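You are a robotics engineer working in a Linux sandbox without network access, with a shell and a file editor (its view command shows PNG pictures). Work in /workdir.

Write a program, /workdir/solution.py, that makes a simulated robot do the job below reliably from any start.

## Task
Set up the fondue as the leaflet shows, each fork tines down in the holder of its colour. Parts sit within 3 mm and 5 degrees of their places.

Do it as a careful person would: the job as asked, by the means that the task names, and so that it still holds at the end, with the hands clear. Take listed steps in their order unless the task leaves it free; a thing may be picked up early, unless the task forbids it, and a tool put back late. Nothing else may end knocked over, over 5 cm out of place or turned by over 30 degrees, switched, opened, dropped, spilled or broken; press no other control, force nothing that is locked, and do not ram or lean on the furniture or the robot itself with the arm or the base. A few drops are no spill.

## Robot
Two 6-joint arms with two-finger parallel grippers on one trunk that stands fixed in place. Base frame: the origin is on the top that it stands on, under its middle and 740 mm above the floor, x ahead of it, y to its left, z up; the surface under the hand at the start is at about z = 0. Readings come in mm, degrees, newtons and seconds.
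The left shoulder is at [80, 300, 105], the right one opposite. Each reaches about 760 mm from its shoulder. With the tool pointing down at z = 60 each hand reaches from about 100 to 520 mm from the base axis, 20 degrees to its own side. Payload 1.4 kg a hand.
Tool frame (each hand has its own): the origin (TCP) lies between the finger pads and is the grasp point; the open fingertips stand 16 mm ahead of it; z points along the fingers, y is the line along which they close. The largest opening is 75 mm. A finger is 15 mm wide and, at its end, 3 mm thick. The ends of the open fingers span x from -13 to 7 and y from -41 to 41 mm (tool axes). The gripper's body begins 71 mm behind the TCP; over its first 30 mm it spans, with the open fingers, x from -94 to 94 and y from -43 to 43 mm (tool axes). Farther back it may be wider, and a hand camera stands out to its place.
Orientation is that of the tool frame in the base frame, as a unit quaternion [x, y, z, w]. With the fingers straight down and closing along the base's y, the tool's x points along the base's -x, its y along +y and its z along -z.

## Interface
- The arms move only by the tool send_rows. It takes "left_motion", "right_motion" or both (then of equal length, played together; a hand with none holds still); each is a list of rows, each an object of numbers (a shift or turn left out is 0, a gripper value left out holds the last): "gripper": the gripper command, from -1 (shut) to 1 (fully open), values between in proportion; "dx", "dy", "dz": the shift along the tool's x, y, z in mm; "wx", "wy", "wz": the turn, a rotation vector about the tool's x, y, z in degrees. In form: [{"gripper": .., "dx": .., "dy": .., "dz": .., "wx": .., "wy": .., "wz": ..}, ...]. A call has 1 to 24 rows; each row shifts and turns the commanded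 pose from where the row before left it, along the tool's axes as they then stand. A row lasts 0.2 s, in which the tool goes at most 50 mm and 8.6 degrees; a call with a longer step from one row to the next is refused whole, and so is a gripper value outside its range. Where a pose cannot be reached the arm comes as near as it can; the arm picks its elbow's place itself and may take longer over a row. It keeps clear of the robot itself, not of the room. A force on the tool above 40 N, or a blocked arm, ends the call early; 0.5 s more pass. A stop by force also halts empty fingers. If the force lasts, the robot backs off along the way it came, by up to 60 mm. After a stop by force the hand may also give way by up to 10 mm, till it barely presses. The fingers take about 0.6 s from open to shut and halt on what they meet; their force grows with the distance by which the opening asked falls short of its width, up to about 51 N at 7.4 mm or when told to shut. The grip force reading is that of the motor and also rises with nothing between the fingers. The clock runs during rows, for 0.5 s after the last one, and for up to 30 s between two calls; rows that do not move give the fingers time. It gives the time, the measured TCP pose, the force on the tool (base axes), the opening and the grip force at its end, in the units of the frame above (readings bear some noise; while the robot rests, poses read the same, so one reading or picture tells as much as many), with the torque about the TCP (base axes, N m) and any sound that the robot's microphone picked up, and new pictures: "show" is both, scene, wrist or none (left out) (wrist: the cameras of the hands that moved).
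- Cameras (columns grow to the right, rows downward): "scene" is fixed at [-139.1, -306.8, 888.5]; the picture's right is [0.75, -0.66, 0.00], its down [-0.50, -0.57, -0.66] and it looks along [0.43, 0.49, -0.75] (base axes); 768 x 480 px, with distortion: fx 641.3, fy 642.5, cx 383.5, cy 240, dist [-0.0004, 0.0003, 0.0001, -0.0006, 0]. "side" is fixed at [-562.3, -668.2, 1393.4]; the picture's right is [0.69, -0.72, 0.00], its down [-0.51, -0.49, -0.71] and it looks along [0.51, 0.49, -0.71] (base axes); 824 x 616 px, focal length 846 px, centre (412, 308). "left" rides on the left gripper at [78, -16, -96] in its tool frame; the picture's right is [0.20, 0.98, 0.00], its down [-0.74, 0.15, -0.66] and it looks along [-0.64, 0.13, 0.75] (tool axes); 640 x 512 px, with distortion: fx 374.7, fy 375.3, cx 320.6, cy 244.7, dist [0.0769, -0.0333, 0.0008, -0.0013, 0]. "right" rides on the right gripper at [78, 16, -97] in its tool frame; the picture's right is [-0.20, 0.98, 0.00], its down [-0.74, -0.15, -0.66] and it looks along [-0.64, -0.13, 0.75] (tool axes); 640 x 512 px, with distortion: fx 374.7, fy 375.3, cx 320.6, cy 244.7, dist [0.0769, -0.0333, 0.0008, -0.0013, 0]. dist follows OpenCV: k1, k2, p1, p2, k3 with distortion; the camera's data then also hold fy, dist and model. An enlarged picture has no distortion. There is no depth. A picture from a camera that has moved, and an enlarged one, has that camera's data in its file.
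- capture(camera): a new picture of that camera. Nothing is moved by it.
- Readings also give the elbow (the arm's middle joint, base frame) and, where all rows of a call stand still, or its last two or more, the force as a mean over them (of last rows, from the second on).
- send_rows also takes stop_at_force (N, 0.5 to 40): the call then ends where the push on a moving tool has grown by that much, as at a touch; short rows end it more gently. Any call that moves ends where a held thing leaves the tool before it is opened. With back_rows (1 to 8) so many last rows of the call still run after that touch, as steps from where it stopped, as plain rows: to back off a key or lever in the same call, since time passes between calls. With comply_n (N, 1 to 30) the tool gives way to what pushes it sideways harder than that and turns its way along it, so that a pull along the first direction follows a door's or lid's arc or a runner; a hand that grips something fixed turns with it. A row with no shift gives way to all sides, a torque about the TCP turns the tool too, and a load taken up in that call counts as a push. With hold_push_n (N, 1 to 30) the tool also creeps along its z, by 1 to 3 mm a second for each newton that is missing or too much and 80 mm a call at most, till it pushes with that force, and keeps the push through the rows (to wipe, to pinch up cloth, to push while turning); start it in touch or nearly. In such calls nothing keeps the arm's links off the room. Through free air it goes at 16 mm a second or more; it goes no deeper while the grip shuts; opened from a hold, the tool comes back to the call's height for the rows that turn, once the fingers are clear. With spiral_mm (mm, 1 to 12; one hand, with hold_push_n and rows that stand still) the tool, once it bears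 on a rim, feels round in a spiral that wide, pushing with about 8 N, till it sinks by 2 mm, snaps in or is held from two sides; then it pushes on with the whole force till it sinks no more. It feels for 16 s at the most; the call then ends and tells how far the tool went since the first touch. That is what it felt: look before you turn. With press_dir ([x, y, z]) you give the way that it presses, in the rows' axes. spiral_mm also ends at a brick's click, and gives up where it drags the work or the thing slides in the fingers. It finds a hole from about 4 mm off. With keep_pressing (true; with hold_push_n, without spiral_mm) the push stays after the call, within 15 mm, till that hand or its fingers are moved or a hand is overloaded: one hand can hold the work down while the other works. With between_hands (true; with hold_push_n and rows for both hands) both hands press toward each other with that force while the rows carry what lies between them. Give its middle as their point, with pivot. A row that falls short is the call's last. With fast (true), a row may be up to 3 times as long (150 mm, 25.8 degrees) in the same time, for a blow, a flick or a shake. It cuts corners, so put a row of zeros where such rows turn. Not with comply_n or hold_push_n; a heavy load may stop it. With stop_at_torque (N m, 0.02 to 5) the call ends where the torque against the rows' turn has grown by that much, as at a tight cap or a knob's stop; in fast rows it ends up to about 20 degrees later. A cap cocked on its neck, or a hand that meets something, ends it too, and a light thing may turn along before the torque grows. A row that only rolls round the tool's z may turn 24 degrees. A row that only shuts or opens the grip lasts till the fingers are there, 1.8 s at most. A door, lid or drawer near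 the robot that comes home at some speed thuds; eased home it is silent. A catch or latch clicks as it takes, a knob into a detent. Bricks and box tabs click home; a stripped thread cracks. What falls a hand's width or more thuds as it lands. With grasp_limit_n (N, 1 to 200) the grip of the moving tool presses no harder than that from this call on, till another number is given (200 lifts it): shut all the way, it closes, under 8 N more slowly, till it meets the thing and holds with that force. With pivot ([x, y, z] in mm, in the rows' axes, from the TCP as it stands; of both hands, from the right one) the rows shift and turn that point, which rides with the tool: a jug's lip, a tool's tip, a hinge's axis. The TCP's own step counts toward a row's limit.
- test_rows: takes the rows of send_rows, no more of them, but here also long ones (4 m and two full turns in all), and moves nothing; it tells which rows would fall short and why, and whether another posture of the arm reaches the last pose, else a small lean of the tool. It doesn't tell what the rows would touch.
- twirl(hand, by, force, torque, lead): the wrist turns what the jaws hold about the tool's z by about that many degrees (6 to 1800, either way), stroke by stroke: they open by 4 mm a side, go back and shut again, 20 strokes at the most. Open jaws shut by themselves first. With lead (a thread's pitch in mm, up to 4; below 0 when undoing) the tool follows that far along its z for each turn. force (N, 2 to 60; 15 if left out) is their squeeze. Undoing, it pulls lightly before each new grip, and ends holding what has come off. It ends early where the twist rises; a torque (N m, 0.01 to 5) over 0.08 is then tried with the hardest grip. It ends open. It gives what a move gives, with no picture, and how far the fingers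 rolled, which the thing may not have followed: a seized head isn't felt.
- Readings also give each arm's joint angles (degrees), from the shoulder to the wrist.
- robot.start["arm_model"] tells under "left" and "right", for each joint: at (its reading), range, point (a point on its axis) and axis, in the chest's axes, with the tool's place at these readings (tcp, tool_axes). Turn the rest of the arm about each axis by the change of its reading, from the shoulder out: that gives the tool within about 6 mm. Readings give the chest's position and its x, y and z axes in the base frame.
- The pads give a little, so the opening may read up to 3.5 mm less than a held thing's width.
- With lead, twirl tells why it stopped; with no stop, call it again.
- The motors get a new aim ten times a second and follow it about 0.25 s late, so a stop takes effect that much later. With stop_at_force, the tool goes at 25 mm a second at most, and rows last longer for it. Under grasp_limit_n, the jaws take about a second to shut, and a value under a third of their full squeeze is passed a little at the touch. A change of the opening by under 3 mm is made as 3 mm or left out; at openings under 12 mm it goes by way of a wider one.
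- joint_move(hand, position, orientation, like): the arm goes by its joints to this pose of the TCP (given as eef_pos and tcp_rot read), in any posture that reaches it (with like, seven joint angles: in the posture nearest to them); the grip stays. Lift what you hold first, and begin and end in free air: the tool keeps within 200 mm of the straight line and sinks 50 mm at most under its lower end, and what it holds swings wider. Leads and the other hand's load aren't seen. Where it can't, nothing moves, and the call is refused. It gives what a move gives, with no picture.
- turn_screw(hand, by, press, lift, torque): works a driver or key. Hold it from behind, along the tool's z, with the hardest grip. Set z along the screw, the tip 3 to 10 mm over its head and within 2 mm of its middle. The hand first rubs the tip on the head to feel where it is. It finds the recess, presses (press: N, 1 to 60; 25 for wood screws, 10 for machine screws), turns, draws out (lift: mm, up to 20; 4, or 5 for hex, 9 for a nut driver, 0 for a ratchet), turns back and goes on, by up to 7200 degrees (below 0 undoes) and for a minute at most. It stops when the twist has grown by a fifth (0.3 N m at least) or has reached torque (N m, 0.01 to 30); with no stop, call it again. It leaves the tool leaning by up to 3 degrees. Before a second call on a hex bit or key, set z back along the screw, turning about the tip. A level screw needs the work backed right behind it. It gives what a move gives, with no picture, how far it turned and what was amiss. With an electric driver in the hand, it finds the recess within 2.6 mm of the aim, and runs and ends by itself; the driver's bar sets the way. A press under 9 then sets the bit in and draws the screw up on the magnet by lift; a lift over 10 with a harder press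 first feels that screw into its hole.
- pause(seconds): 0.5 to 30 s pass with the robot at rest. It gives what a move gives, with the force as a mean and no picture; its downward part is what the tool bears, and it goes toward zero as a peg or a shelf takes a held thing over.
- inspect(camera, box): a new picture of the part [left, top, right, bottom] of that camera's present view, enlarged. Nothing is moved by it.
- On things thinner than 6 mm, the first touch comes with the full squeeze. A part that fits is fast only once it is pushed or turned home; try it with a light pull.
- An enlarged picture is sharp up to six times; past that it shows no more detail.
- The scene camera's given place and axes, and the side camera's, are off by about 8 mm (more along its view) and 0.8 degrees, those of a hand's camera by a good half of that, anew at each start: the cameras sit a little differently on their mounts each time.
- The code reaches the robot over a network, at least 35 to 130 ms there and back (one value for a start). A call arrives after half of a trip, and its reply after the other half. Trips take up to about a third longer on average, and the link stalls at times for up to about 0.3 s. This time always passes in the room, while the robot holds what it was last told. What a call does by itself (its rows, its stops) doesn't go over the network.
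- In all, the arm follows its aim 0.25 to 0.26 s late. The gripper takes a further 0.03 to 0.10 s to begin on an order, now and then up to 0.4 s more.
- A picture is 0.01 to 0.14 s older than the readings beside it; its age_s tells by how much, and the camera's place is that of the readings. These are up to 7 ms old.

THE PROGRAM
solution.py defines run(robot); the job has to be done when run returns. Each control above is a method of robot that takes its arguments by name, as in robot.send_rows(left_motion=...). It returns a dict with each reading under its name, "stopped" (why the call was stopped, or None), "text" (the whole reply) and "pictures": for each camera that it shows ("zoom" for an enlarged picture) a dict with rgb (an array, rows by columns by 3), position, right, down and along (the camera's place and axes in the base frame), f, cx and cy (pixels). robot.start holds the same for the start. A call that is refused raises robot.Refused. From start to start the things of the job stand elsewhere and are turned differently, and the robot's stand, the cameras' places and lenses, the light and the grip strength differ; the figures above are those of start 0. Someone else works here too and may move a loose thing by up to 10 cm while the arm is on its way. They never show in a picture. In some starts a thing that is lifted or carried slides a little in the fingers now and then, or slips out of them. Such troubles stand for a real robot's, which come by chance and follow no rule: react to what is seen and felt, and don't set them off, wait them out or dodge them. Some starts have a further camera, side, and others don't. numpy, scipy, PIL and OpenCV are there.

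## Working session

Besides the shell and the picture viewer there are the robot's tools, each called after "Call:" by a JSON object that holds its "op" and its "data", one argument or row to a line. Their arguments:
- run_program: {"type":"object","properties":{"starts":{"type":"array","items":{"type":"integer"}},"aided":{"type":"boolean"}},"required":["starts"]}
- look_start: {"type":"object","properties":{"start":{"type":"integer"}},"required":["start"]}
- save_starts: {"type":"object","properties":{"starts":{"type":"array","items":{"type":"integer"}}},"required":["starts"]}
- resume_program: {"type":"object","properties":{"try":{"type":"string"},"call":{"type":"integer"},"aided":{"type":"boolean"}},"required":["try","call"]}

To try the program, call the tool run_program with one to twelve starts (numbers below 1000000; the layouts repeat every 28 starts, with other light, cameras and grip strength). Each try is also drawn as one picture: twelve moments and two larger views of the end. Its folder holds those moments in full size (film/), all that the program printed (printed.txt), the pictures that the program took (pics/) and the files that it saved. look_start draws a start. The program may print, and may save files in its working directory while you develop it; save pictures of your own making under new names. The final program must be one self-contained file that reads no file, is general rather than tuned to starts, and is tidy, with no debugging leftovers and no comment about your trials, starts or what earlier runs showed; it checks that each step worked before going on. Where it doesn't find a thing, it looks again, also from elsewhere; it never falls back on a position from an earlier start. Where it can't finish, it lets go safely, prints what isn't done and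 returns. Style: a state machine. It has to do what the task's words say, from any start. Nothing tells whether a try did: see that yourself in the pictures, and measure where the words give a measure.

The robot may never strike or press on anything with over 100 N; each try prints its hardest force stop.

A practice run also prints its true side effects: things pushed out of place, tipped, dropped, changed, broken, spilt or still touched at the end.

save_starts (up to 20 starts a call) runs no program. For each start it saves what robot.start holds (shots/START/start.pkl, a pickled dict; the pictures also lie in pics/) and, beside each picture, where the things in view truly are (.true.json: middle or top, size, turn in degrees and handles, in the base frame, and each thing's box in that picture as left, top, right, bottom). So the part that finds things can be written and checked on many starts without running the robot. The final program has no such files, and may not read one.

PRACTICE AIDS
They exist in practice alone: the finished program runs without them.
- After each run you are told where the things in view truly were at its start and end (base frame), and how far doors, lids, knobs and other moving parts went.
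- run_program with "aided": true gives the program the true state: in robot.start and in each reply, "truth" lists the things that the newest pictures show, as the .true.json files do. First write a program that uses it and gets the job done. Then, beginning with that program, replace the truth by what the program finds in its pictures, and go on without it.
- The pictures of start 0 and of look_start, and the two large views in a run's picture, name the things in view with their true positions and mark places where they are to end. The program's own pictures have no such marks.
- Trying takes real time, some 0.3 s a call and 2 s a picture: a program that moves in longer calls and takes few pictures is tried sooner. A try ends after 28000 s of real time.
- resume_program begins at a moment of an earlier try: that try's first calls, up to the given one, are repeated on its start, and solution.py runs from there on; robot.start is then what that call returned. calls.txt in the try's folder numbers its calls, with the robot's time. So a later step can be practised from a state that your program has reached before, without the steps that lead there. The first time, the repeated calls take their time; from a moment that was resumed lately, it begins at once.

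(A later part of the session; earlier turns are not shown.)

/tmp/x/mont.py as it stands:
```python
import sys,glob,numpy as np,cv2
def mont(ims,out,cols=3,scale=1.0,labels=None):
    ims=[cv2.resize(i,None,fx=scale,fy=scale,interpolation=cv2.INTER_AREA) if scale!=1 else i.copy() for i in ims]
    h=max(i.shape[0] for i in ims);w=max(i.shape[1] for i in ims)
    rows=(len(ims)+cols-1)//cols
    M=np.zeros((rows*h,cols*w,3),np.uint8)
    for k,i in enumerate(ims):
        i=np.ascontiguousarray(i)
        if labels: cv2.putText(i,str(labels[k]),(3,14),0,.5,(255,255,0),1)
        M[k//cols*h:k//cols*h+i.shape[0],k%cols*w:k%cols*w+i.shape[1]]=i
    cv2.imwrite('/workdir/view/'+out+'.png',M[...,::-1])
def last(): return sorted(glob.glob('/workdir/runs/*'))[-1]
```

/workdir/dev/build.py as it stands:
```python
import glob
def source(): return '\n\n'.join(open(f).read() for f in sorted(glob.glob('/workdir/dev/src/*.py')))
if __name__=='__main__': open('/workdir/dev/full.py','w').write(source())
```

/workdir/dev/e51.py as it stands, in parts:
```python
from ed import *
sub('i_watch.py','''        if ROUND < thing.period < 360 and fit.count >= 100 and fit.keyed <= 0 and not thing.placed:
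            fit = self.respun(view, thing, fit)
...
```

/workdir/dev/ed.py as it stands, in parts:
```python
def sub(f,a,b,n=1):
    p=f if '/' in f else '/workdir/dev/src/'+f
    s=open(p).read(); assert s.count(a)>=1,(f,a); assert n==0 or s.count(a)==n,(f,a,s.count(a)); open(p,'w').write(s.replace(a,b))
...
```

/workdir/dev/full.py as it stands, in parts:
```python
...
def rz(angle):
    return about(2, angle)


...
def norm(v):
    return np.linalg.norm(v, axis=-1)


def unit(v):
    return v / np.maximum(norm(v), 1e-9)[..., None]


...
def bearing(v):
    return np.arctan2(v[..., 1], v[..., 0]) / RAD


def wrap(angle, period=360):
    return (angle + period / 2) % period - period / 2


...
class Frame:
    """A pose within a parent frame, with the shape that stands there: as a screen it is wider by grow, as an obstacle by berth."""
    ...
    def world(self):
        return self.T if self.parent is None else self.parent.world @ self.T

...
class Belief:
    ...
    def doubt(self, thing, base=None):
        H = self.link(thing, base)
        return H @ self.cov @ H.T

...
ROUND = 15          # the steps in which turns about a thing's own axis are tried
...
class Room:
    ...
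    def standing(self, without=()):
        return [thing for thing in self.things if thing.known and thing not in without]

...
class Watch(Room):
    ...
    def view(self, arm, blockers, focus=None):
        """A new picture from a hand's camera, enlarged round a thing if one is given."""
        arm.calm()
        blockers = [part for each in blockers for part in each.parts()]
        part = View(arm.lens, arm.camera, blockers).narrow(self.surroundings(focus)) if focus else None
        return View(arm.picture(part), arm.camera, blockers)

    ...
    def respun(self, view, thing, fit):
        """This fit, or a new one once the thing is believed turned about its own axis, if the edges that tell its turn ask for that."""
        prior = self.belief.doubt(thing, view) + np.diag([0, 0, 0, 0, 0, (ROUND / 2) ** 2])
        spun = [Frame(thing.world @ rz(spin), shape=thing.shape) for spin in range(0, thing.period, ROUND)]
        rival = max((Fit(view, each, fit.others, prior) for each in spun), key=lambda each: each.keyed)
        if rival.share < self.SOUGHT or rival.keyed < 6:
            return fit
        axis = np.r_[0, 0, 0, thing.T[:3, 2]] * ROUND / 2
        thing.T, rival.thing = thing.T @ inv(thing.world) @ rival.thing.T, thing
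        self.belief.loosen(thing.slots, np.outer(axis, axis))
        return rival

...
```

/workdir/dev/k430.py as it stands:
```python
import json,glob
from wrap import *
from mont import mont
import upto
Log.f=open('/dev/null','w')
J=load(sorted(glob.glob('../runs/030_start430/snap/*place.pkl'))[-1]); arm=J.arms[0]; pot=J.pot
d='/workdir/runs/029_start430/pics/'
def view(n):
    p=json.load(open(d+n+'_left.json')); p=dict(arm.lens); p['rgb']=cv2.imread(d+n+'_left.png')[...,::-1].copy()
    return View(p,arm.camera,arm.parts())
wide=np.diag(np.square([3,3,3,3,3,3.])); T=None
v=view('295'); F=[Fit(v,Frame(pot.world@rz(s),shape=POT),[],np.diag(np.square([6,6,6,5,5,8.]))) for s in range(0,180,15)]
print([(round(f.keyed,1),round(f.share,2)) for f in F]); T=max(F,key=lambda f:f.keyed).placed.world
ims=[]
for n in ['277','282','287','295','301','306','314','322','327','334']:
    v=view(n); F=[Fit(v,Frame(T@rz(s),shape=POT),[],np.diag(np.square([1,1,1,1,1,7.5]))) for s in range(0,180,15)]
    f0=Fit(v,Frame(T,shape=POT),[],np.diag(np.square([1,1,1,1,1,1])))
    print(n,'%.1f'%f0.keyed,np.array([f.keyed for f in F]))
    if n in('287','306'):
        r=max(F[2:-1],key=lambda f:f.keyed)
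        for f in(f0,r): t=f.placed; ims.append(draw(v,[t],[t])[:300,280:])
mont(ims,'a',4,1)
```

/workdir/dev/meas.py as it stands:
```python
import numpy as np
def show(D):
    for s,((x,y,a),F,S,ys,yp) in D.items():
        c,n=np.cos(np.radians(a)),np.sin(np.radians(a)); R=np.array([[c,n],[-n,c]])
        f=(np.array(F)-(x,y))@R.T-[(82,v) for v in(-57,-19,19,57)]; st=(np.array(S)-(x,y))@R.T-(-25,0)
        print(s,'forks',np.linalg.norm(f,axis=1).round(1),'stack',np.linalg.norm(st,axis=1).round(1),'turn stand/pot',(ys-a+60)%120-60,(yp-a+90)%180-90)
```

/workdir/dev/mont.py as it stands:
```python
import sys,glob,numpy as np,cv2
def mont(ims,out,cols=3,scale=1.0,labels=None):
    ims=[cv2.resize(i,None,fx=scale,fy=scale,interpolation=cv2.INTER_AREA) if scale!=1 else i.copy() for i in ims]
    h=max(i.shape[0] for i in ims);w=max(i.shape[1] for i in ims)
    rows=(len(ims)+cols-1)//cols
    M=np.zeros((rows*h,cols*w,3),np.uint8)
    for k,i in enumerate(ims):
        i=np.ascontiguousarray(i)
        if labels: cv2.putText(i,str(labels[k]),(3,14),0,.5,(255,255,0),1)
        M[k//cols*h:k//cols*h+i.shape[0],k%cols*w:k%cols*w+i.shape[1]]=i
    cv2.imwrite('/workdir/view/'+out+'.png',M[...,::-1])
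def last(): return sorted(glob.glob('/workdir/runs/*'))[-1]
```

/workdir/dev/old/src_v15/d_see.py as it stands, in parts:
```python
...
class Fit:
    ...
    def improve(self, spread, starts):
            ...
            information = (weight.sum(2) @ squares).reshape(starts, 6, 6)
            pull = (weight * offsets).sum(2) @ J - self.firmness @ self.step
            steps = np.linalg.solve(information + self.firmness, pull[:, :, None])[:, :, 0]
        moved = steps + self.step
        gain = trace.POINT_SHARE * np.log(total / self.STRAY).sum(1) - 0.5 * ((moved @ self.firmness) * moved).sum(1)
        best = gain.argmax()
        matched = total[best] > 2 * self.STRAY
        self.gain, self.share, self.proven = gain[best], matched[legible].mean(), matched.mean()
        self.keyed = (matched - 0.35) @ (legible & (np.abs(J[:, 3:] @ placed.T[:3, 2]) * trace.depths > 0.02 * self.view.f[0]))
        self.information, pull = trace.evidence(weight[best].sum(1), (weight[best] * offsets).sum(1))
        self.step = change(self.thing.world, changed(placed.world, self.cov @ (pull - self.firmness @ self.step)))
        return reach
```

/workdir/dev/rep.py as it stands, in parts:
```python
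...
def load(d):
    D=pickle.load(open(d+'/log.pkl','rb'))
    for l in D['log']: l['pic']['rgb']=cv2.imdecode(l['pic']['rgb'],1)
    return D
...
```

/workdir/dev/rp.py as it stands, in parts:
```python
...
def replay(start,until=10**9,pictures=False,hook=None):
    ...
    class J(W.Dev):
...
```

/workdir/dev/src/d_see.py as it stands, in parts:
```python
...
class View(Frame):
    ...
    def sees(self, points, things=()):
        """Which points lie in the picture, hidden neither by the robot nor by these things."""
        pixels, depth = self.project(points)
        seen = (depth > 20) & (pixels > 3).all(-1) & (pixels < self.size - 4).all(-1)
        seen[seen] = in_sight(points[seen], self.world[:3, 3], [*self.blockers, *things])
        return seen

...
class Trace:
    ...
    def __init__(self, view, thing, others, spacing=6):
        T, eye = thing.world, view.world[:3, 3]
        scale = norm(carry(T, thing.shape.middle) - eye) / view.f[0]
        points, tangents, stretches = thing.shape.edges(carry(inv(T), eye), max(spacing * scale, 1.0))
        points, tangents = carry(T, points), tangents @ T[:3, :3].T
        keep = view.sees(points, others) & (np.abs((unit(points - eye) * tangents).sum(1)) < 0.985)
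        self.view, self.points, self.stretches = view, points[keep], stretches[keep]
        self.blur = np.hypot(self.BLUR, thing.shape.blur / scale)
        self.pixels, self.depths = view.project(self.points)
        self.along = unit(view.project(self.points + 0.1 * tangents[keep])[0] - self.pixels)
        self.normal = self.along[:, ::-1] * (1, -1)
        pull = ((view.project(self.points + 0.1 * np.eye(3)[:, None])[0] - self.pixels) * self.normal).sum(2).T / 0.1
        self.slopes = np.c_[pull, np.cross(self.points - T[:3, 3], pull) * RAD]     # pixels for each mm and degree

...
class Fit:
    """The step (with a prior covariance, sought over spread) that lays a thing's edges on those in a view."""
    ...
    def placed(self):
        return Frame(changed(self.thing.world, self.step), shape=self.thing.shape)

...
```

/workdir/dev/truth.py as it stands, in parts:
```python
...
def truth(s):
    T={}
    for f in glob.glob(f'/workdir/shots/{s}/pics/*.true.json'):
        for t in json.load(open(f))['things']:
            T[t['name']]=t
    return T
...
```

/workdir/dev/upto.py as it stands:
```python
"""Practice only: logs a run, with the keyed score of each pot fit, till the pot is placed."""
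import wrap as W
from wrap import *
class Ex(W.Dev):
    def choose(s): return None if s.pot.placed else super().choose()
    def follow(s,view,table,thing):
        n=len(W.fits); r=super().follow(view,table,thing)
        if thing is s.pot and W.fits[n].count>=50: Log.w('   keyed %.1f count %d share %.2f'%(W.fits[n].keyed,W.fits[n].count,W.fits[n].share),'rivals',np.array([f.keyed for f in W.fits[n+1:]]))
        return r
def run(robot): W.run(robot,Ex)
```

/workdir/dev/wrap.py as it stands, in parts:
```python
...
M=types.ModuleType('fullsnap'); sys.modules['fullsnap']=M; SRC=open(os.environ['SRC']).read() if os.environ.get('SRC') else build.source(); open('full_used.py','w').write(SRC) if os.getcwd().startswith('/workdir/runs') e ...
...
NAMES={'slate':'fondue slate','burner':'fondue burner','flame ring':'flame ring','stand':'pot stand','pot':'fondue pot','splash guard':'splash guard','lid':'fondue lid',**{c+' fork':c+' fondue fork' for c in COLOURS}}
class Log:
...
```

View /workdir/view/a.png

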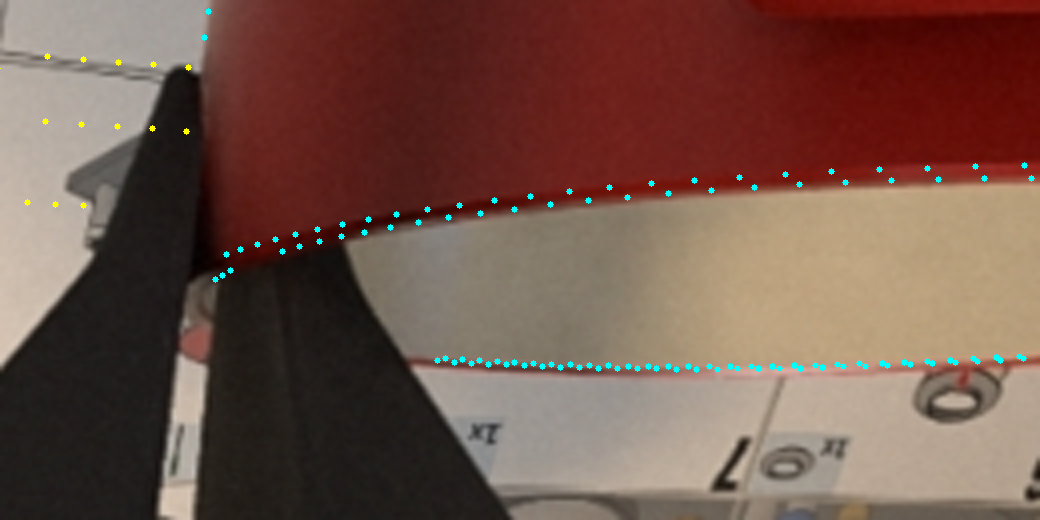

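```bash
cd /workdir/dev; cp old/src_v15/d_see.py src/; cat rp.py
```

```text
"""rp.py START [from to]: replays the belief events of a recorded run with the present code; log goes to /tmp/rpSTART.txt"""
import sys,glob,pickle,os
from wrap import *
import wrap as W
def items(path):
    f=open(path,'rb')
    while True:
        try: yield pickle.load(f)
        except EOFError: return
def replay(start,until=10**9,pictures=False,hook=None):
    d=start if '/' in start else sorted(glob.glob('/workdir/runs/*_start'+start))[-1]
    out='/tmp/rp'+d.split('start')[-1]; os.makedirs(out,exist_ok=True); os.chdir(out); Log.f=open('log.txt','w')
    recs=items(d+'/rec.pkl'); first=unpack(next(recs))
    class R:
        class Refused(Exception): pass
        start=first; truth={t['name']:t for t in first.get('truth') or []}; fresh=set(); last=first; cur=None
    class J(W.Dev):
        def calm(s): pass
    J.pictures=pictures; job=J(R); Ev.f=None; N=names(job); n=0
    for a in job.arms:
        a.calm=lambda:None; a.picture=lambda part=None:next(iter(unpack(R.cur)['pictures'].values()))
    events=list(items(d+'/events.pkl')); looks={e[1] for e in events if e[0]=='look'}
    marks={}
    for l in open(d+'/log.txt'):
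        w=l.split()
        if len(w)>3 and w[2] in('PICK','PLACE','SET_DOWN','HAND_OVER'): marks[int(w[0])]=' '.join(w[3:])
    for name,k,who,args in events:
        if k>until: break
        while n<k:
            if n in marks: job.thing=N[marks[n]]
            n+=1; R.cur=r=next(recs); Log.n=n; Log.t=r.get('time_s',Log.t)
            R.truth.update({t['name']:t for t in r.get('truth') or []}); R.fresh={t['name'] for t in r.get('truth') or []}
            if r.get('name')=='capture' and n not in looks:
                arm=N[r['call']['camera']]; view=View(arm.picture(),arm.camera,[]); tips=Frame(parent=arm.tool,shape=fingers(arm.gap))
                fit=Fit(view,tips,[],job.belief.doubt(tips,view),starts=60)
                if fit.share>=job.SOUGHT: job.belief.learn(fit)
        args=[N[x[1]] if isinstance(x,tuple) and len(x)==2 and x[0]=='@' else x for x in args]
        if name=='note': N[who].note(R.cur)
        elif name=='look':
            v=job.look(N[who],*args); hook and hook(job,N[who],args[0],v,R)
        elif name=='bear': N[who].bear(*args)
        else:
            if name=='hand_over':
                for a in job.arms: a.held=args[0] if args[1] is a.tool else None if a.held is args[0] else a.held
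            getattr(job.belief,name)(*args)
    return job
if __name__=='__main__':
    replay(sys.argv[1],int(sys.argv[2]) if len(sys.argv)>2 else 10**9,True)
```

```bash
cd /workdir/dev; python - <<'EOF'
from ed import *
sub('d_see.py','''        self.keyed = (matched - 0.35) @ (legible & (np.abs(J[:, 3:] @ placed.T[:3, 2]) * trace.depths > 0.02 * self.view.f[0]))
''','''        telling = legible & (np.abs(J[:, 3:] @ placed.T[:3, 2]) * trace.depths > 0.02 * self.view.f[0])
        self.keyed = (matched - 0.35) @ (telling * trace.broadside)
''')
sub('d_see.py','''        keep = view.sees(points, others) & (np.abs((unit(points - eye) * tangents).sum(1)) < 0.985)
        self.view, self.points, self.stretches = view, points[keep], stretches[keep]
''','''        broadside = norm(np.cross(unit(points - eye), tangents))        # the share of its length that an edge shows
        keep = view.sees(points, others) & (broadside > 0.173)
        self.view, self.points, self.stretches, self.broadside = view, points[keep], stretches[keep], broadside[keep]
''')
EOF
sed -n 175,182p src/a_geom.py; python build.py; sed 's/        self.keyed = (matched - 0.35) @ (telling \* trace.broadside)/        self.keyed = (matched - 0.35) @ (telling * trace.broadside); self.old = (matched - 0.35) @ telling/' full.py > /tmp/full_k.py
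cat > k433.py <<'EOF'
import os; os.environ['SRC']='/tmp/full_k.py'
from rp import *
d=sys.argv[1]; out=[]
until=min(int(l[:4]) for l in open(d+'/log.txt') if 'PICK splash' in l or 'MISFIT pot' in l)
old=M.Watch.follow
def follow(s,view,table,thing):
    if ROUND<thing.period<360 and not thing.missing and NAMES[thing.name] in s.robot.fresh:
        f=Fit(view,thing,s.standing([thing]),s.belief.doubt(thing,view))
        if f.count>=100:
            prior=s.belief.doubt(thing,view)+np.diag([0,0,0,0,0,56.]); y=s.robot.truth[NAMES[thing.name]]['yaw']
            F=[Fit(view,Frame(thing.world@rz(a),shape=thing.shape),f.others,prior) for a in range(0,thing.period,ROUND)]
            out.append((thing.name,Log.n,[(wrap(bearing(g.placed.T[:3,0])-y,thing.period),g.share,getattr(g,'old',0),g.keyed) for g in F]))
    return old(s,view,table,thing)
M.Watch.follow=follow
replay(d,until); pickle.dump(out,open('/tmp/k433_%s.pkl'%d.split('/')[-1],'wb'))
EOF
export OMP_NUM_THREADS=1 OPENBLAS_NUM_THREADS=1; python k431.py | head -1; ls -d /workdir/runs/030_* /workdir/runs/020_* | while read d; do [ -f $d/rec.pkl ] && echo $d; done > /tmp/k433.list; wc -l /tmp/k433.list; time (cat /tmp/k433.list | xargs -P2 -n1 python k433.py 2>&1 | tail -5)
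```

```text
        for a, b in lines:
            count = max(2, int(norm(b - a) / spacing))
            points.append(a + np.outer((np.arange(count) + 0.5) / count, b - a))
            tangents.append(np.tile(unit(b - a), (count, 1)))
            stretches.append(10 * len(points) + norm(points[-1] - a) // 75)
        return np.vstack(points), np.vstack(tangents), np.hstack(stretches)

    def skin(self, spacing, growth=0.0):
memory False start error 0 277:-0/0 282:0/0 287:0/0 295:-0/0 301:-0/0 306:-0/0 314:-0/0 322:-0/0 327:-0/0 334:0/0
2 /tmp/k433.list
real	0m53.383s
user	1m42.154s
sys	0m0.326s
```

```bash
cd /workdir/dev; export OMP_NUM_THREADS=1 OPENBLAS_NUM_THREADS=1; python k430.py | tail -10; python k431.py | tail -2; for f in /workdir/runs/0[12]*/rec.pkl; do d=$(dirname $f); [ -f $d/events.pkl ] && grep -q "MISFIT pot" $d/log.txt && echo $d; done > /tmp/k433.list; wc -l < /tmp/k433.list; cut -d/ -f4 /tmp/k433.list | tr '\n' ' '
```

```text
277 10.6 [10.6 -8.  -6.6 -7.9 -6.3 -5.5 -3.9 -2.   0.   0.  -0.2 -0.6]
282 2.6 [ 2.6 -5.4 -6.8 -3.4 -2.2 -0.5 -0.2  1.4  0.   0.  -1.7 -3.2]
287 2.2 [ 2.8 -5.2 -7.3 -6.7 -4.9  3.   2.8 -1.3  0.   0.  -2.  -2.4]
295 9.0 [ 9.  -6.7 -6.5 -6.4 -4.2 -3.1 -0.   0.4  0.  -0.3 -1.1 -1.1]
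301 2.6 [ 2.9 -5.2 -6.5 -7.9 -3.8 -1.5 -3.  -0.2  0.   0.  -1.4 -1.9]
306 2.6 [ 2.6 -4.9 -7.3 -6.4 -5.9 -0.4  0.2 -1.2  0.   0.  -1.7 -3.3]
314 8.5 [ 7.8 -5.7 -6.5 -5.6  0.3  3.6  4.9  1.6  0.  -0.3 -1.1 -0.3]
322 2.6 [ 2.6 -4.1 -6.4 -4.4 -0.7 -2.3  1.1 -0.8  0.  -0.3 -1.9 -3.2]
327 1.7 [ 1.7 -6.2 -6.6 -5.4 -6.3  1.1 -0.2 -2.1  0.   0.  -2.  -2.8]
334 2.8 [ 2.7 -3.2 -6.6 -6.3 -6.3  1.9  0.  -2.   0.   0.  -0.5 -2.5]
memory True start error 75 277:-1/15 282:-1/15 287:-1/15 295:-1/15 301:-1/15 306:-1/15 314:-1/15 322:-1/15 327:-1/15 334:-1/15
memory True start error 120 277:-1/15 282:-1/15 287:-1/15 295:-1/15 301:-1/15 306:-1/15 314:-1/15 322:-1/15 327:-1/15 334:-1/15
0
```

```bash
cd /workdir/dev; export OMP_NUM_THREADS=1 OPENBLAS_NUM_THREADS=1; sed -i "s/^until=.*/until=min([int(l[:4]) for l in open(d+'\/log.txt') if 'MISFIT pot' in l]+[420])/" k433.py; ls /workdir/runs/0*/rec.pkl | xargs -n1 dirname | grep -E "/02[3-8]" > /tmp/k433.list; wc -l < /tmp/k433.list; time (timeout 540 xargs -P2 -n1 python k433.py < /tmp/k433.list 2>&1 | tail -3); cat > k434.py <<'EOF'
import pickle,glob,numpy as np
np.set_printoptions(precision=1,suppress=True)
O=[o for f in glob.glob('/tmp/k433_*.pkl') for o in pickle.load(open(f,'rb'))]
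for name,far in(('flame ring',12),('pot stand',20),('stand',20),('pot',20)):
    S=[np.array(o[2]) for o in O if o[0]==name]
    if not S: continue
    for col,lab in((2,'old'),(3,'new')):
        t=np.array([max(a[(abs(a[:,0])<7)&(a[:,1]>.75),col],default=-9) for a in S]); f=np.array([max(a[(abs(a[:,0])>far)&(a[:,1]>.75),col],default=-9) for a in S])
        print(name,lab,len(S),'true>=5,6:',(t>=5).sum(),(t>=6).sum(),'true<=0:',(t<=0).sum(),'| false>=4,5,6:',(f>=4).sum(),(f>=5).sum(),(f>=6).sum(),'with true<=0:',((f>=4)&(t<=0)).sum(),((f>=5)&(t<=0)).sum(),((f>=6)&(t<=0)).sum())
EOF
python k434.py
```

```text
15
flame ring old 111 true>=5,6: 101 101 true<=0: 10 | false>=4,5,6: 0 0 0 with true<=0: 0 0 0
flame ring new 111 true>=5,6: 101 101 true<=0: 10 | false>=4,5,6: 0 0 0 with true<=0: 0 0 0
stand old 148 true>=5,6: 143 143 true<=0: 1 | false>=4,5,6: 18 15 15 with true<=0: 0 0 0
stand new 148 true>=5,6: 131 129 true<=0: 1 | false>=4,5,6: 13 12 11 with true<=0: 0 0 0
pot old 196 true>=5,6: 127 102 true<=0: 26 | false>=4,5,6: 7 2 0 with true<=0: 4 1 0
pot new 196 true>=5,6: 108 78 true<=0: 24 | false>=4,5,6: 1 0 0 with true<=0: 1 0 0
real	3m14.909s
user	6m2.661s
sys	0m2.353s
```

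```bash
cd /workdir/dev; export OMP_NUM_THREADS=1 OPENBLAS_NUM_THREADS=1; python - <<'EOF'
from ed import *
sub('i_watch.py','rival.keyed < 6:','rival.keyed < 5:')
EOF
python build.py; python k431.py | sed -n '1p;3,4p' | sed 's#/[0-9]*##g'; python sim.py 12 2>&1 | tail -2 | cut -c1-200; awk 'length>140' full.py; diff ../runs/029_start420/solution.py full.py; cp -r src old/src_v16; cp full.py ../solution.py
```

```text
memory False start error 0 277:-0 282:0 287:0 295:-0 301:-0 306:-0 314:-0 322:-0 327:-0 334:0
memory True start error 75 277:-1 282:-1 287:-1 295:-1 301:-1 306:-1 314:-1 322:-1 327:-1 334:-1
memory True start error 120 277:-1 282:-1 287:-1 295:-1 301:-1 306:-1 314:-1 322:-1 327:-1 334:-1
The fondue is set up.
12 bur:L20 fla:L19 sta:L19 pot:L50 [0.55 1.3s] w51/284 spl:R19 (200,-39) spl:L30 lid:L40 blu:R26 yel:R28 gre:R32 whi:R23 | 284 1706 102 21s route 7 max 0 [(1, 28), (2, 13), (3, 6)] {'rest': (11, 'l0',
559,560c559,561
<         keep = view.sees(points, others) & (np.abs((unit(points - eye) * tangents).sum(1)) < 0.985)
<         self.view, self.points, self.stretches = view, points[keep], stretches[keep]
---
>         broadside = norm(np.cross(unit(points - eye), tangents))        # the share of its length that an edge shows
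>         keep = view.sees(points, others) & (broadside > 0.173)
>         self.view, self.points, self.stretches, self.broadside = view, points[keep], stretches[keep], broadside[keep]
656c657,658
<         self.keyed = (matched - 0.35) @ (legible & (np.abs(J[:, 3:] @ placed.T[:3, 2]) * trace.depths > 0.02 * self.view.f[0]))
---
>         telling = legible & (np.abs(J[:, 3:] @ placed.T[:3, 2]) * trace.depths > 0.02 * self.view.f[0])
>         self.keyed = (matched - 0.35) @ (telling * trace.broadside)
1037a1040
>     creep = 0.0                                         # mm by which a soft wrist pushes it away from the arm in seating it
1119c1122,1123
<     pot.near, pot.allowed, pot.limit, lid.near = 1.1, 0.6, 0.92, 1.5        # these two have play in their seats
---
>     pot.near, lid.near = 1.1, 1.5           # these two have play in their seats
>     pot.creep, pot.allowed, pot.limit = 0.6, 0.6, 0.92
1439c1443
<         if rival.share < self.SOUGHT or rival.keyed < 6:
---
>         if rival.share < self.SOUGHT or rival.keyed < 5:
2039c2043,2044
<         witness = self.put(arm, lambda: self.target(thing) @ self.spin, thing.depth, self.slate)
---
>         short = at(*polar(thing.creep, bearing(arm.foot.world[:3, 3] - self.seat(thing)[:3, 3])))
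>         witness = self.put(arm, lambda: short @ self.target(thing) @ self.spin, thing.depth, self.slate)
```

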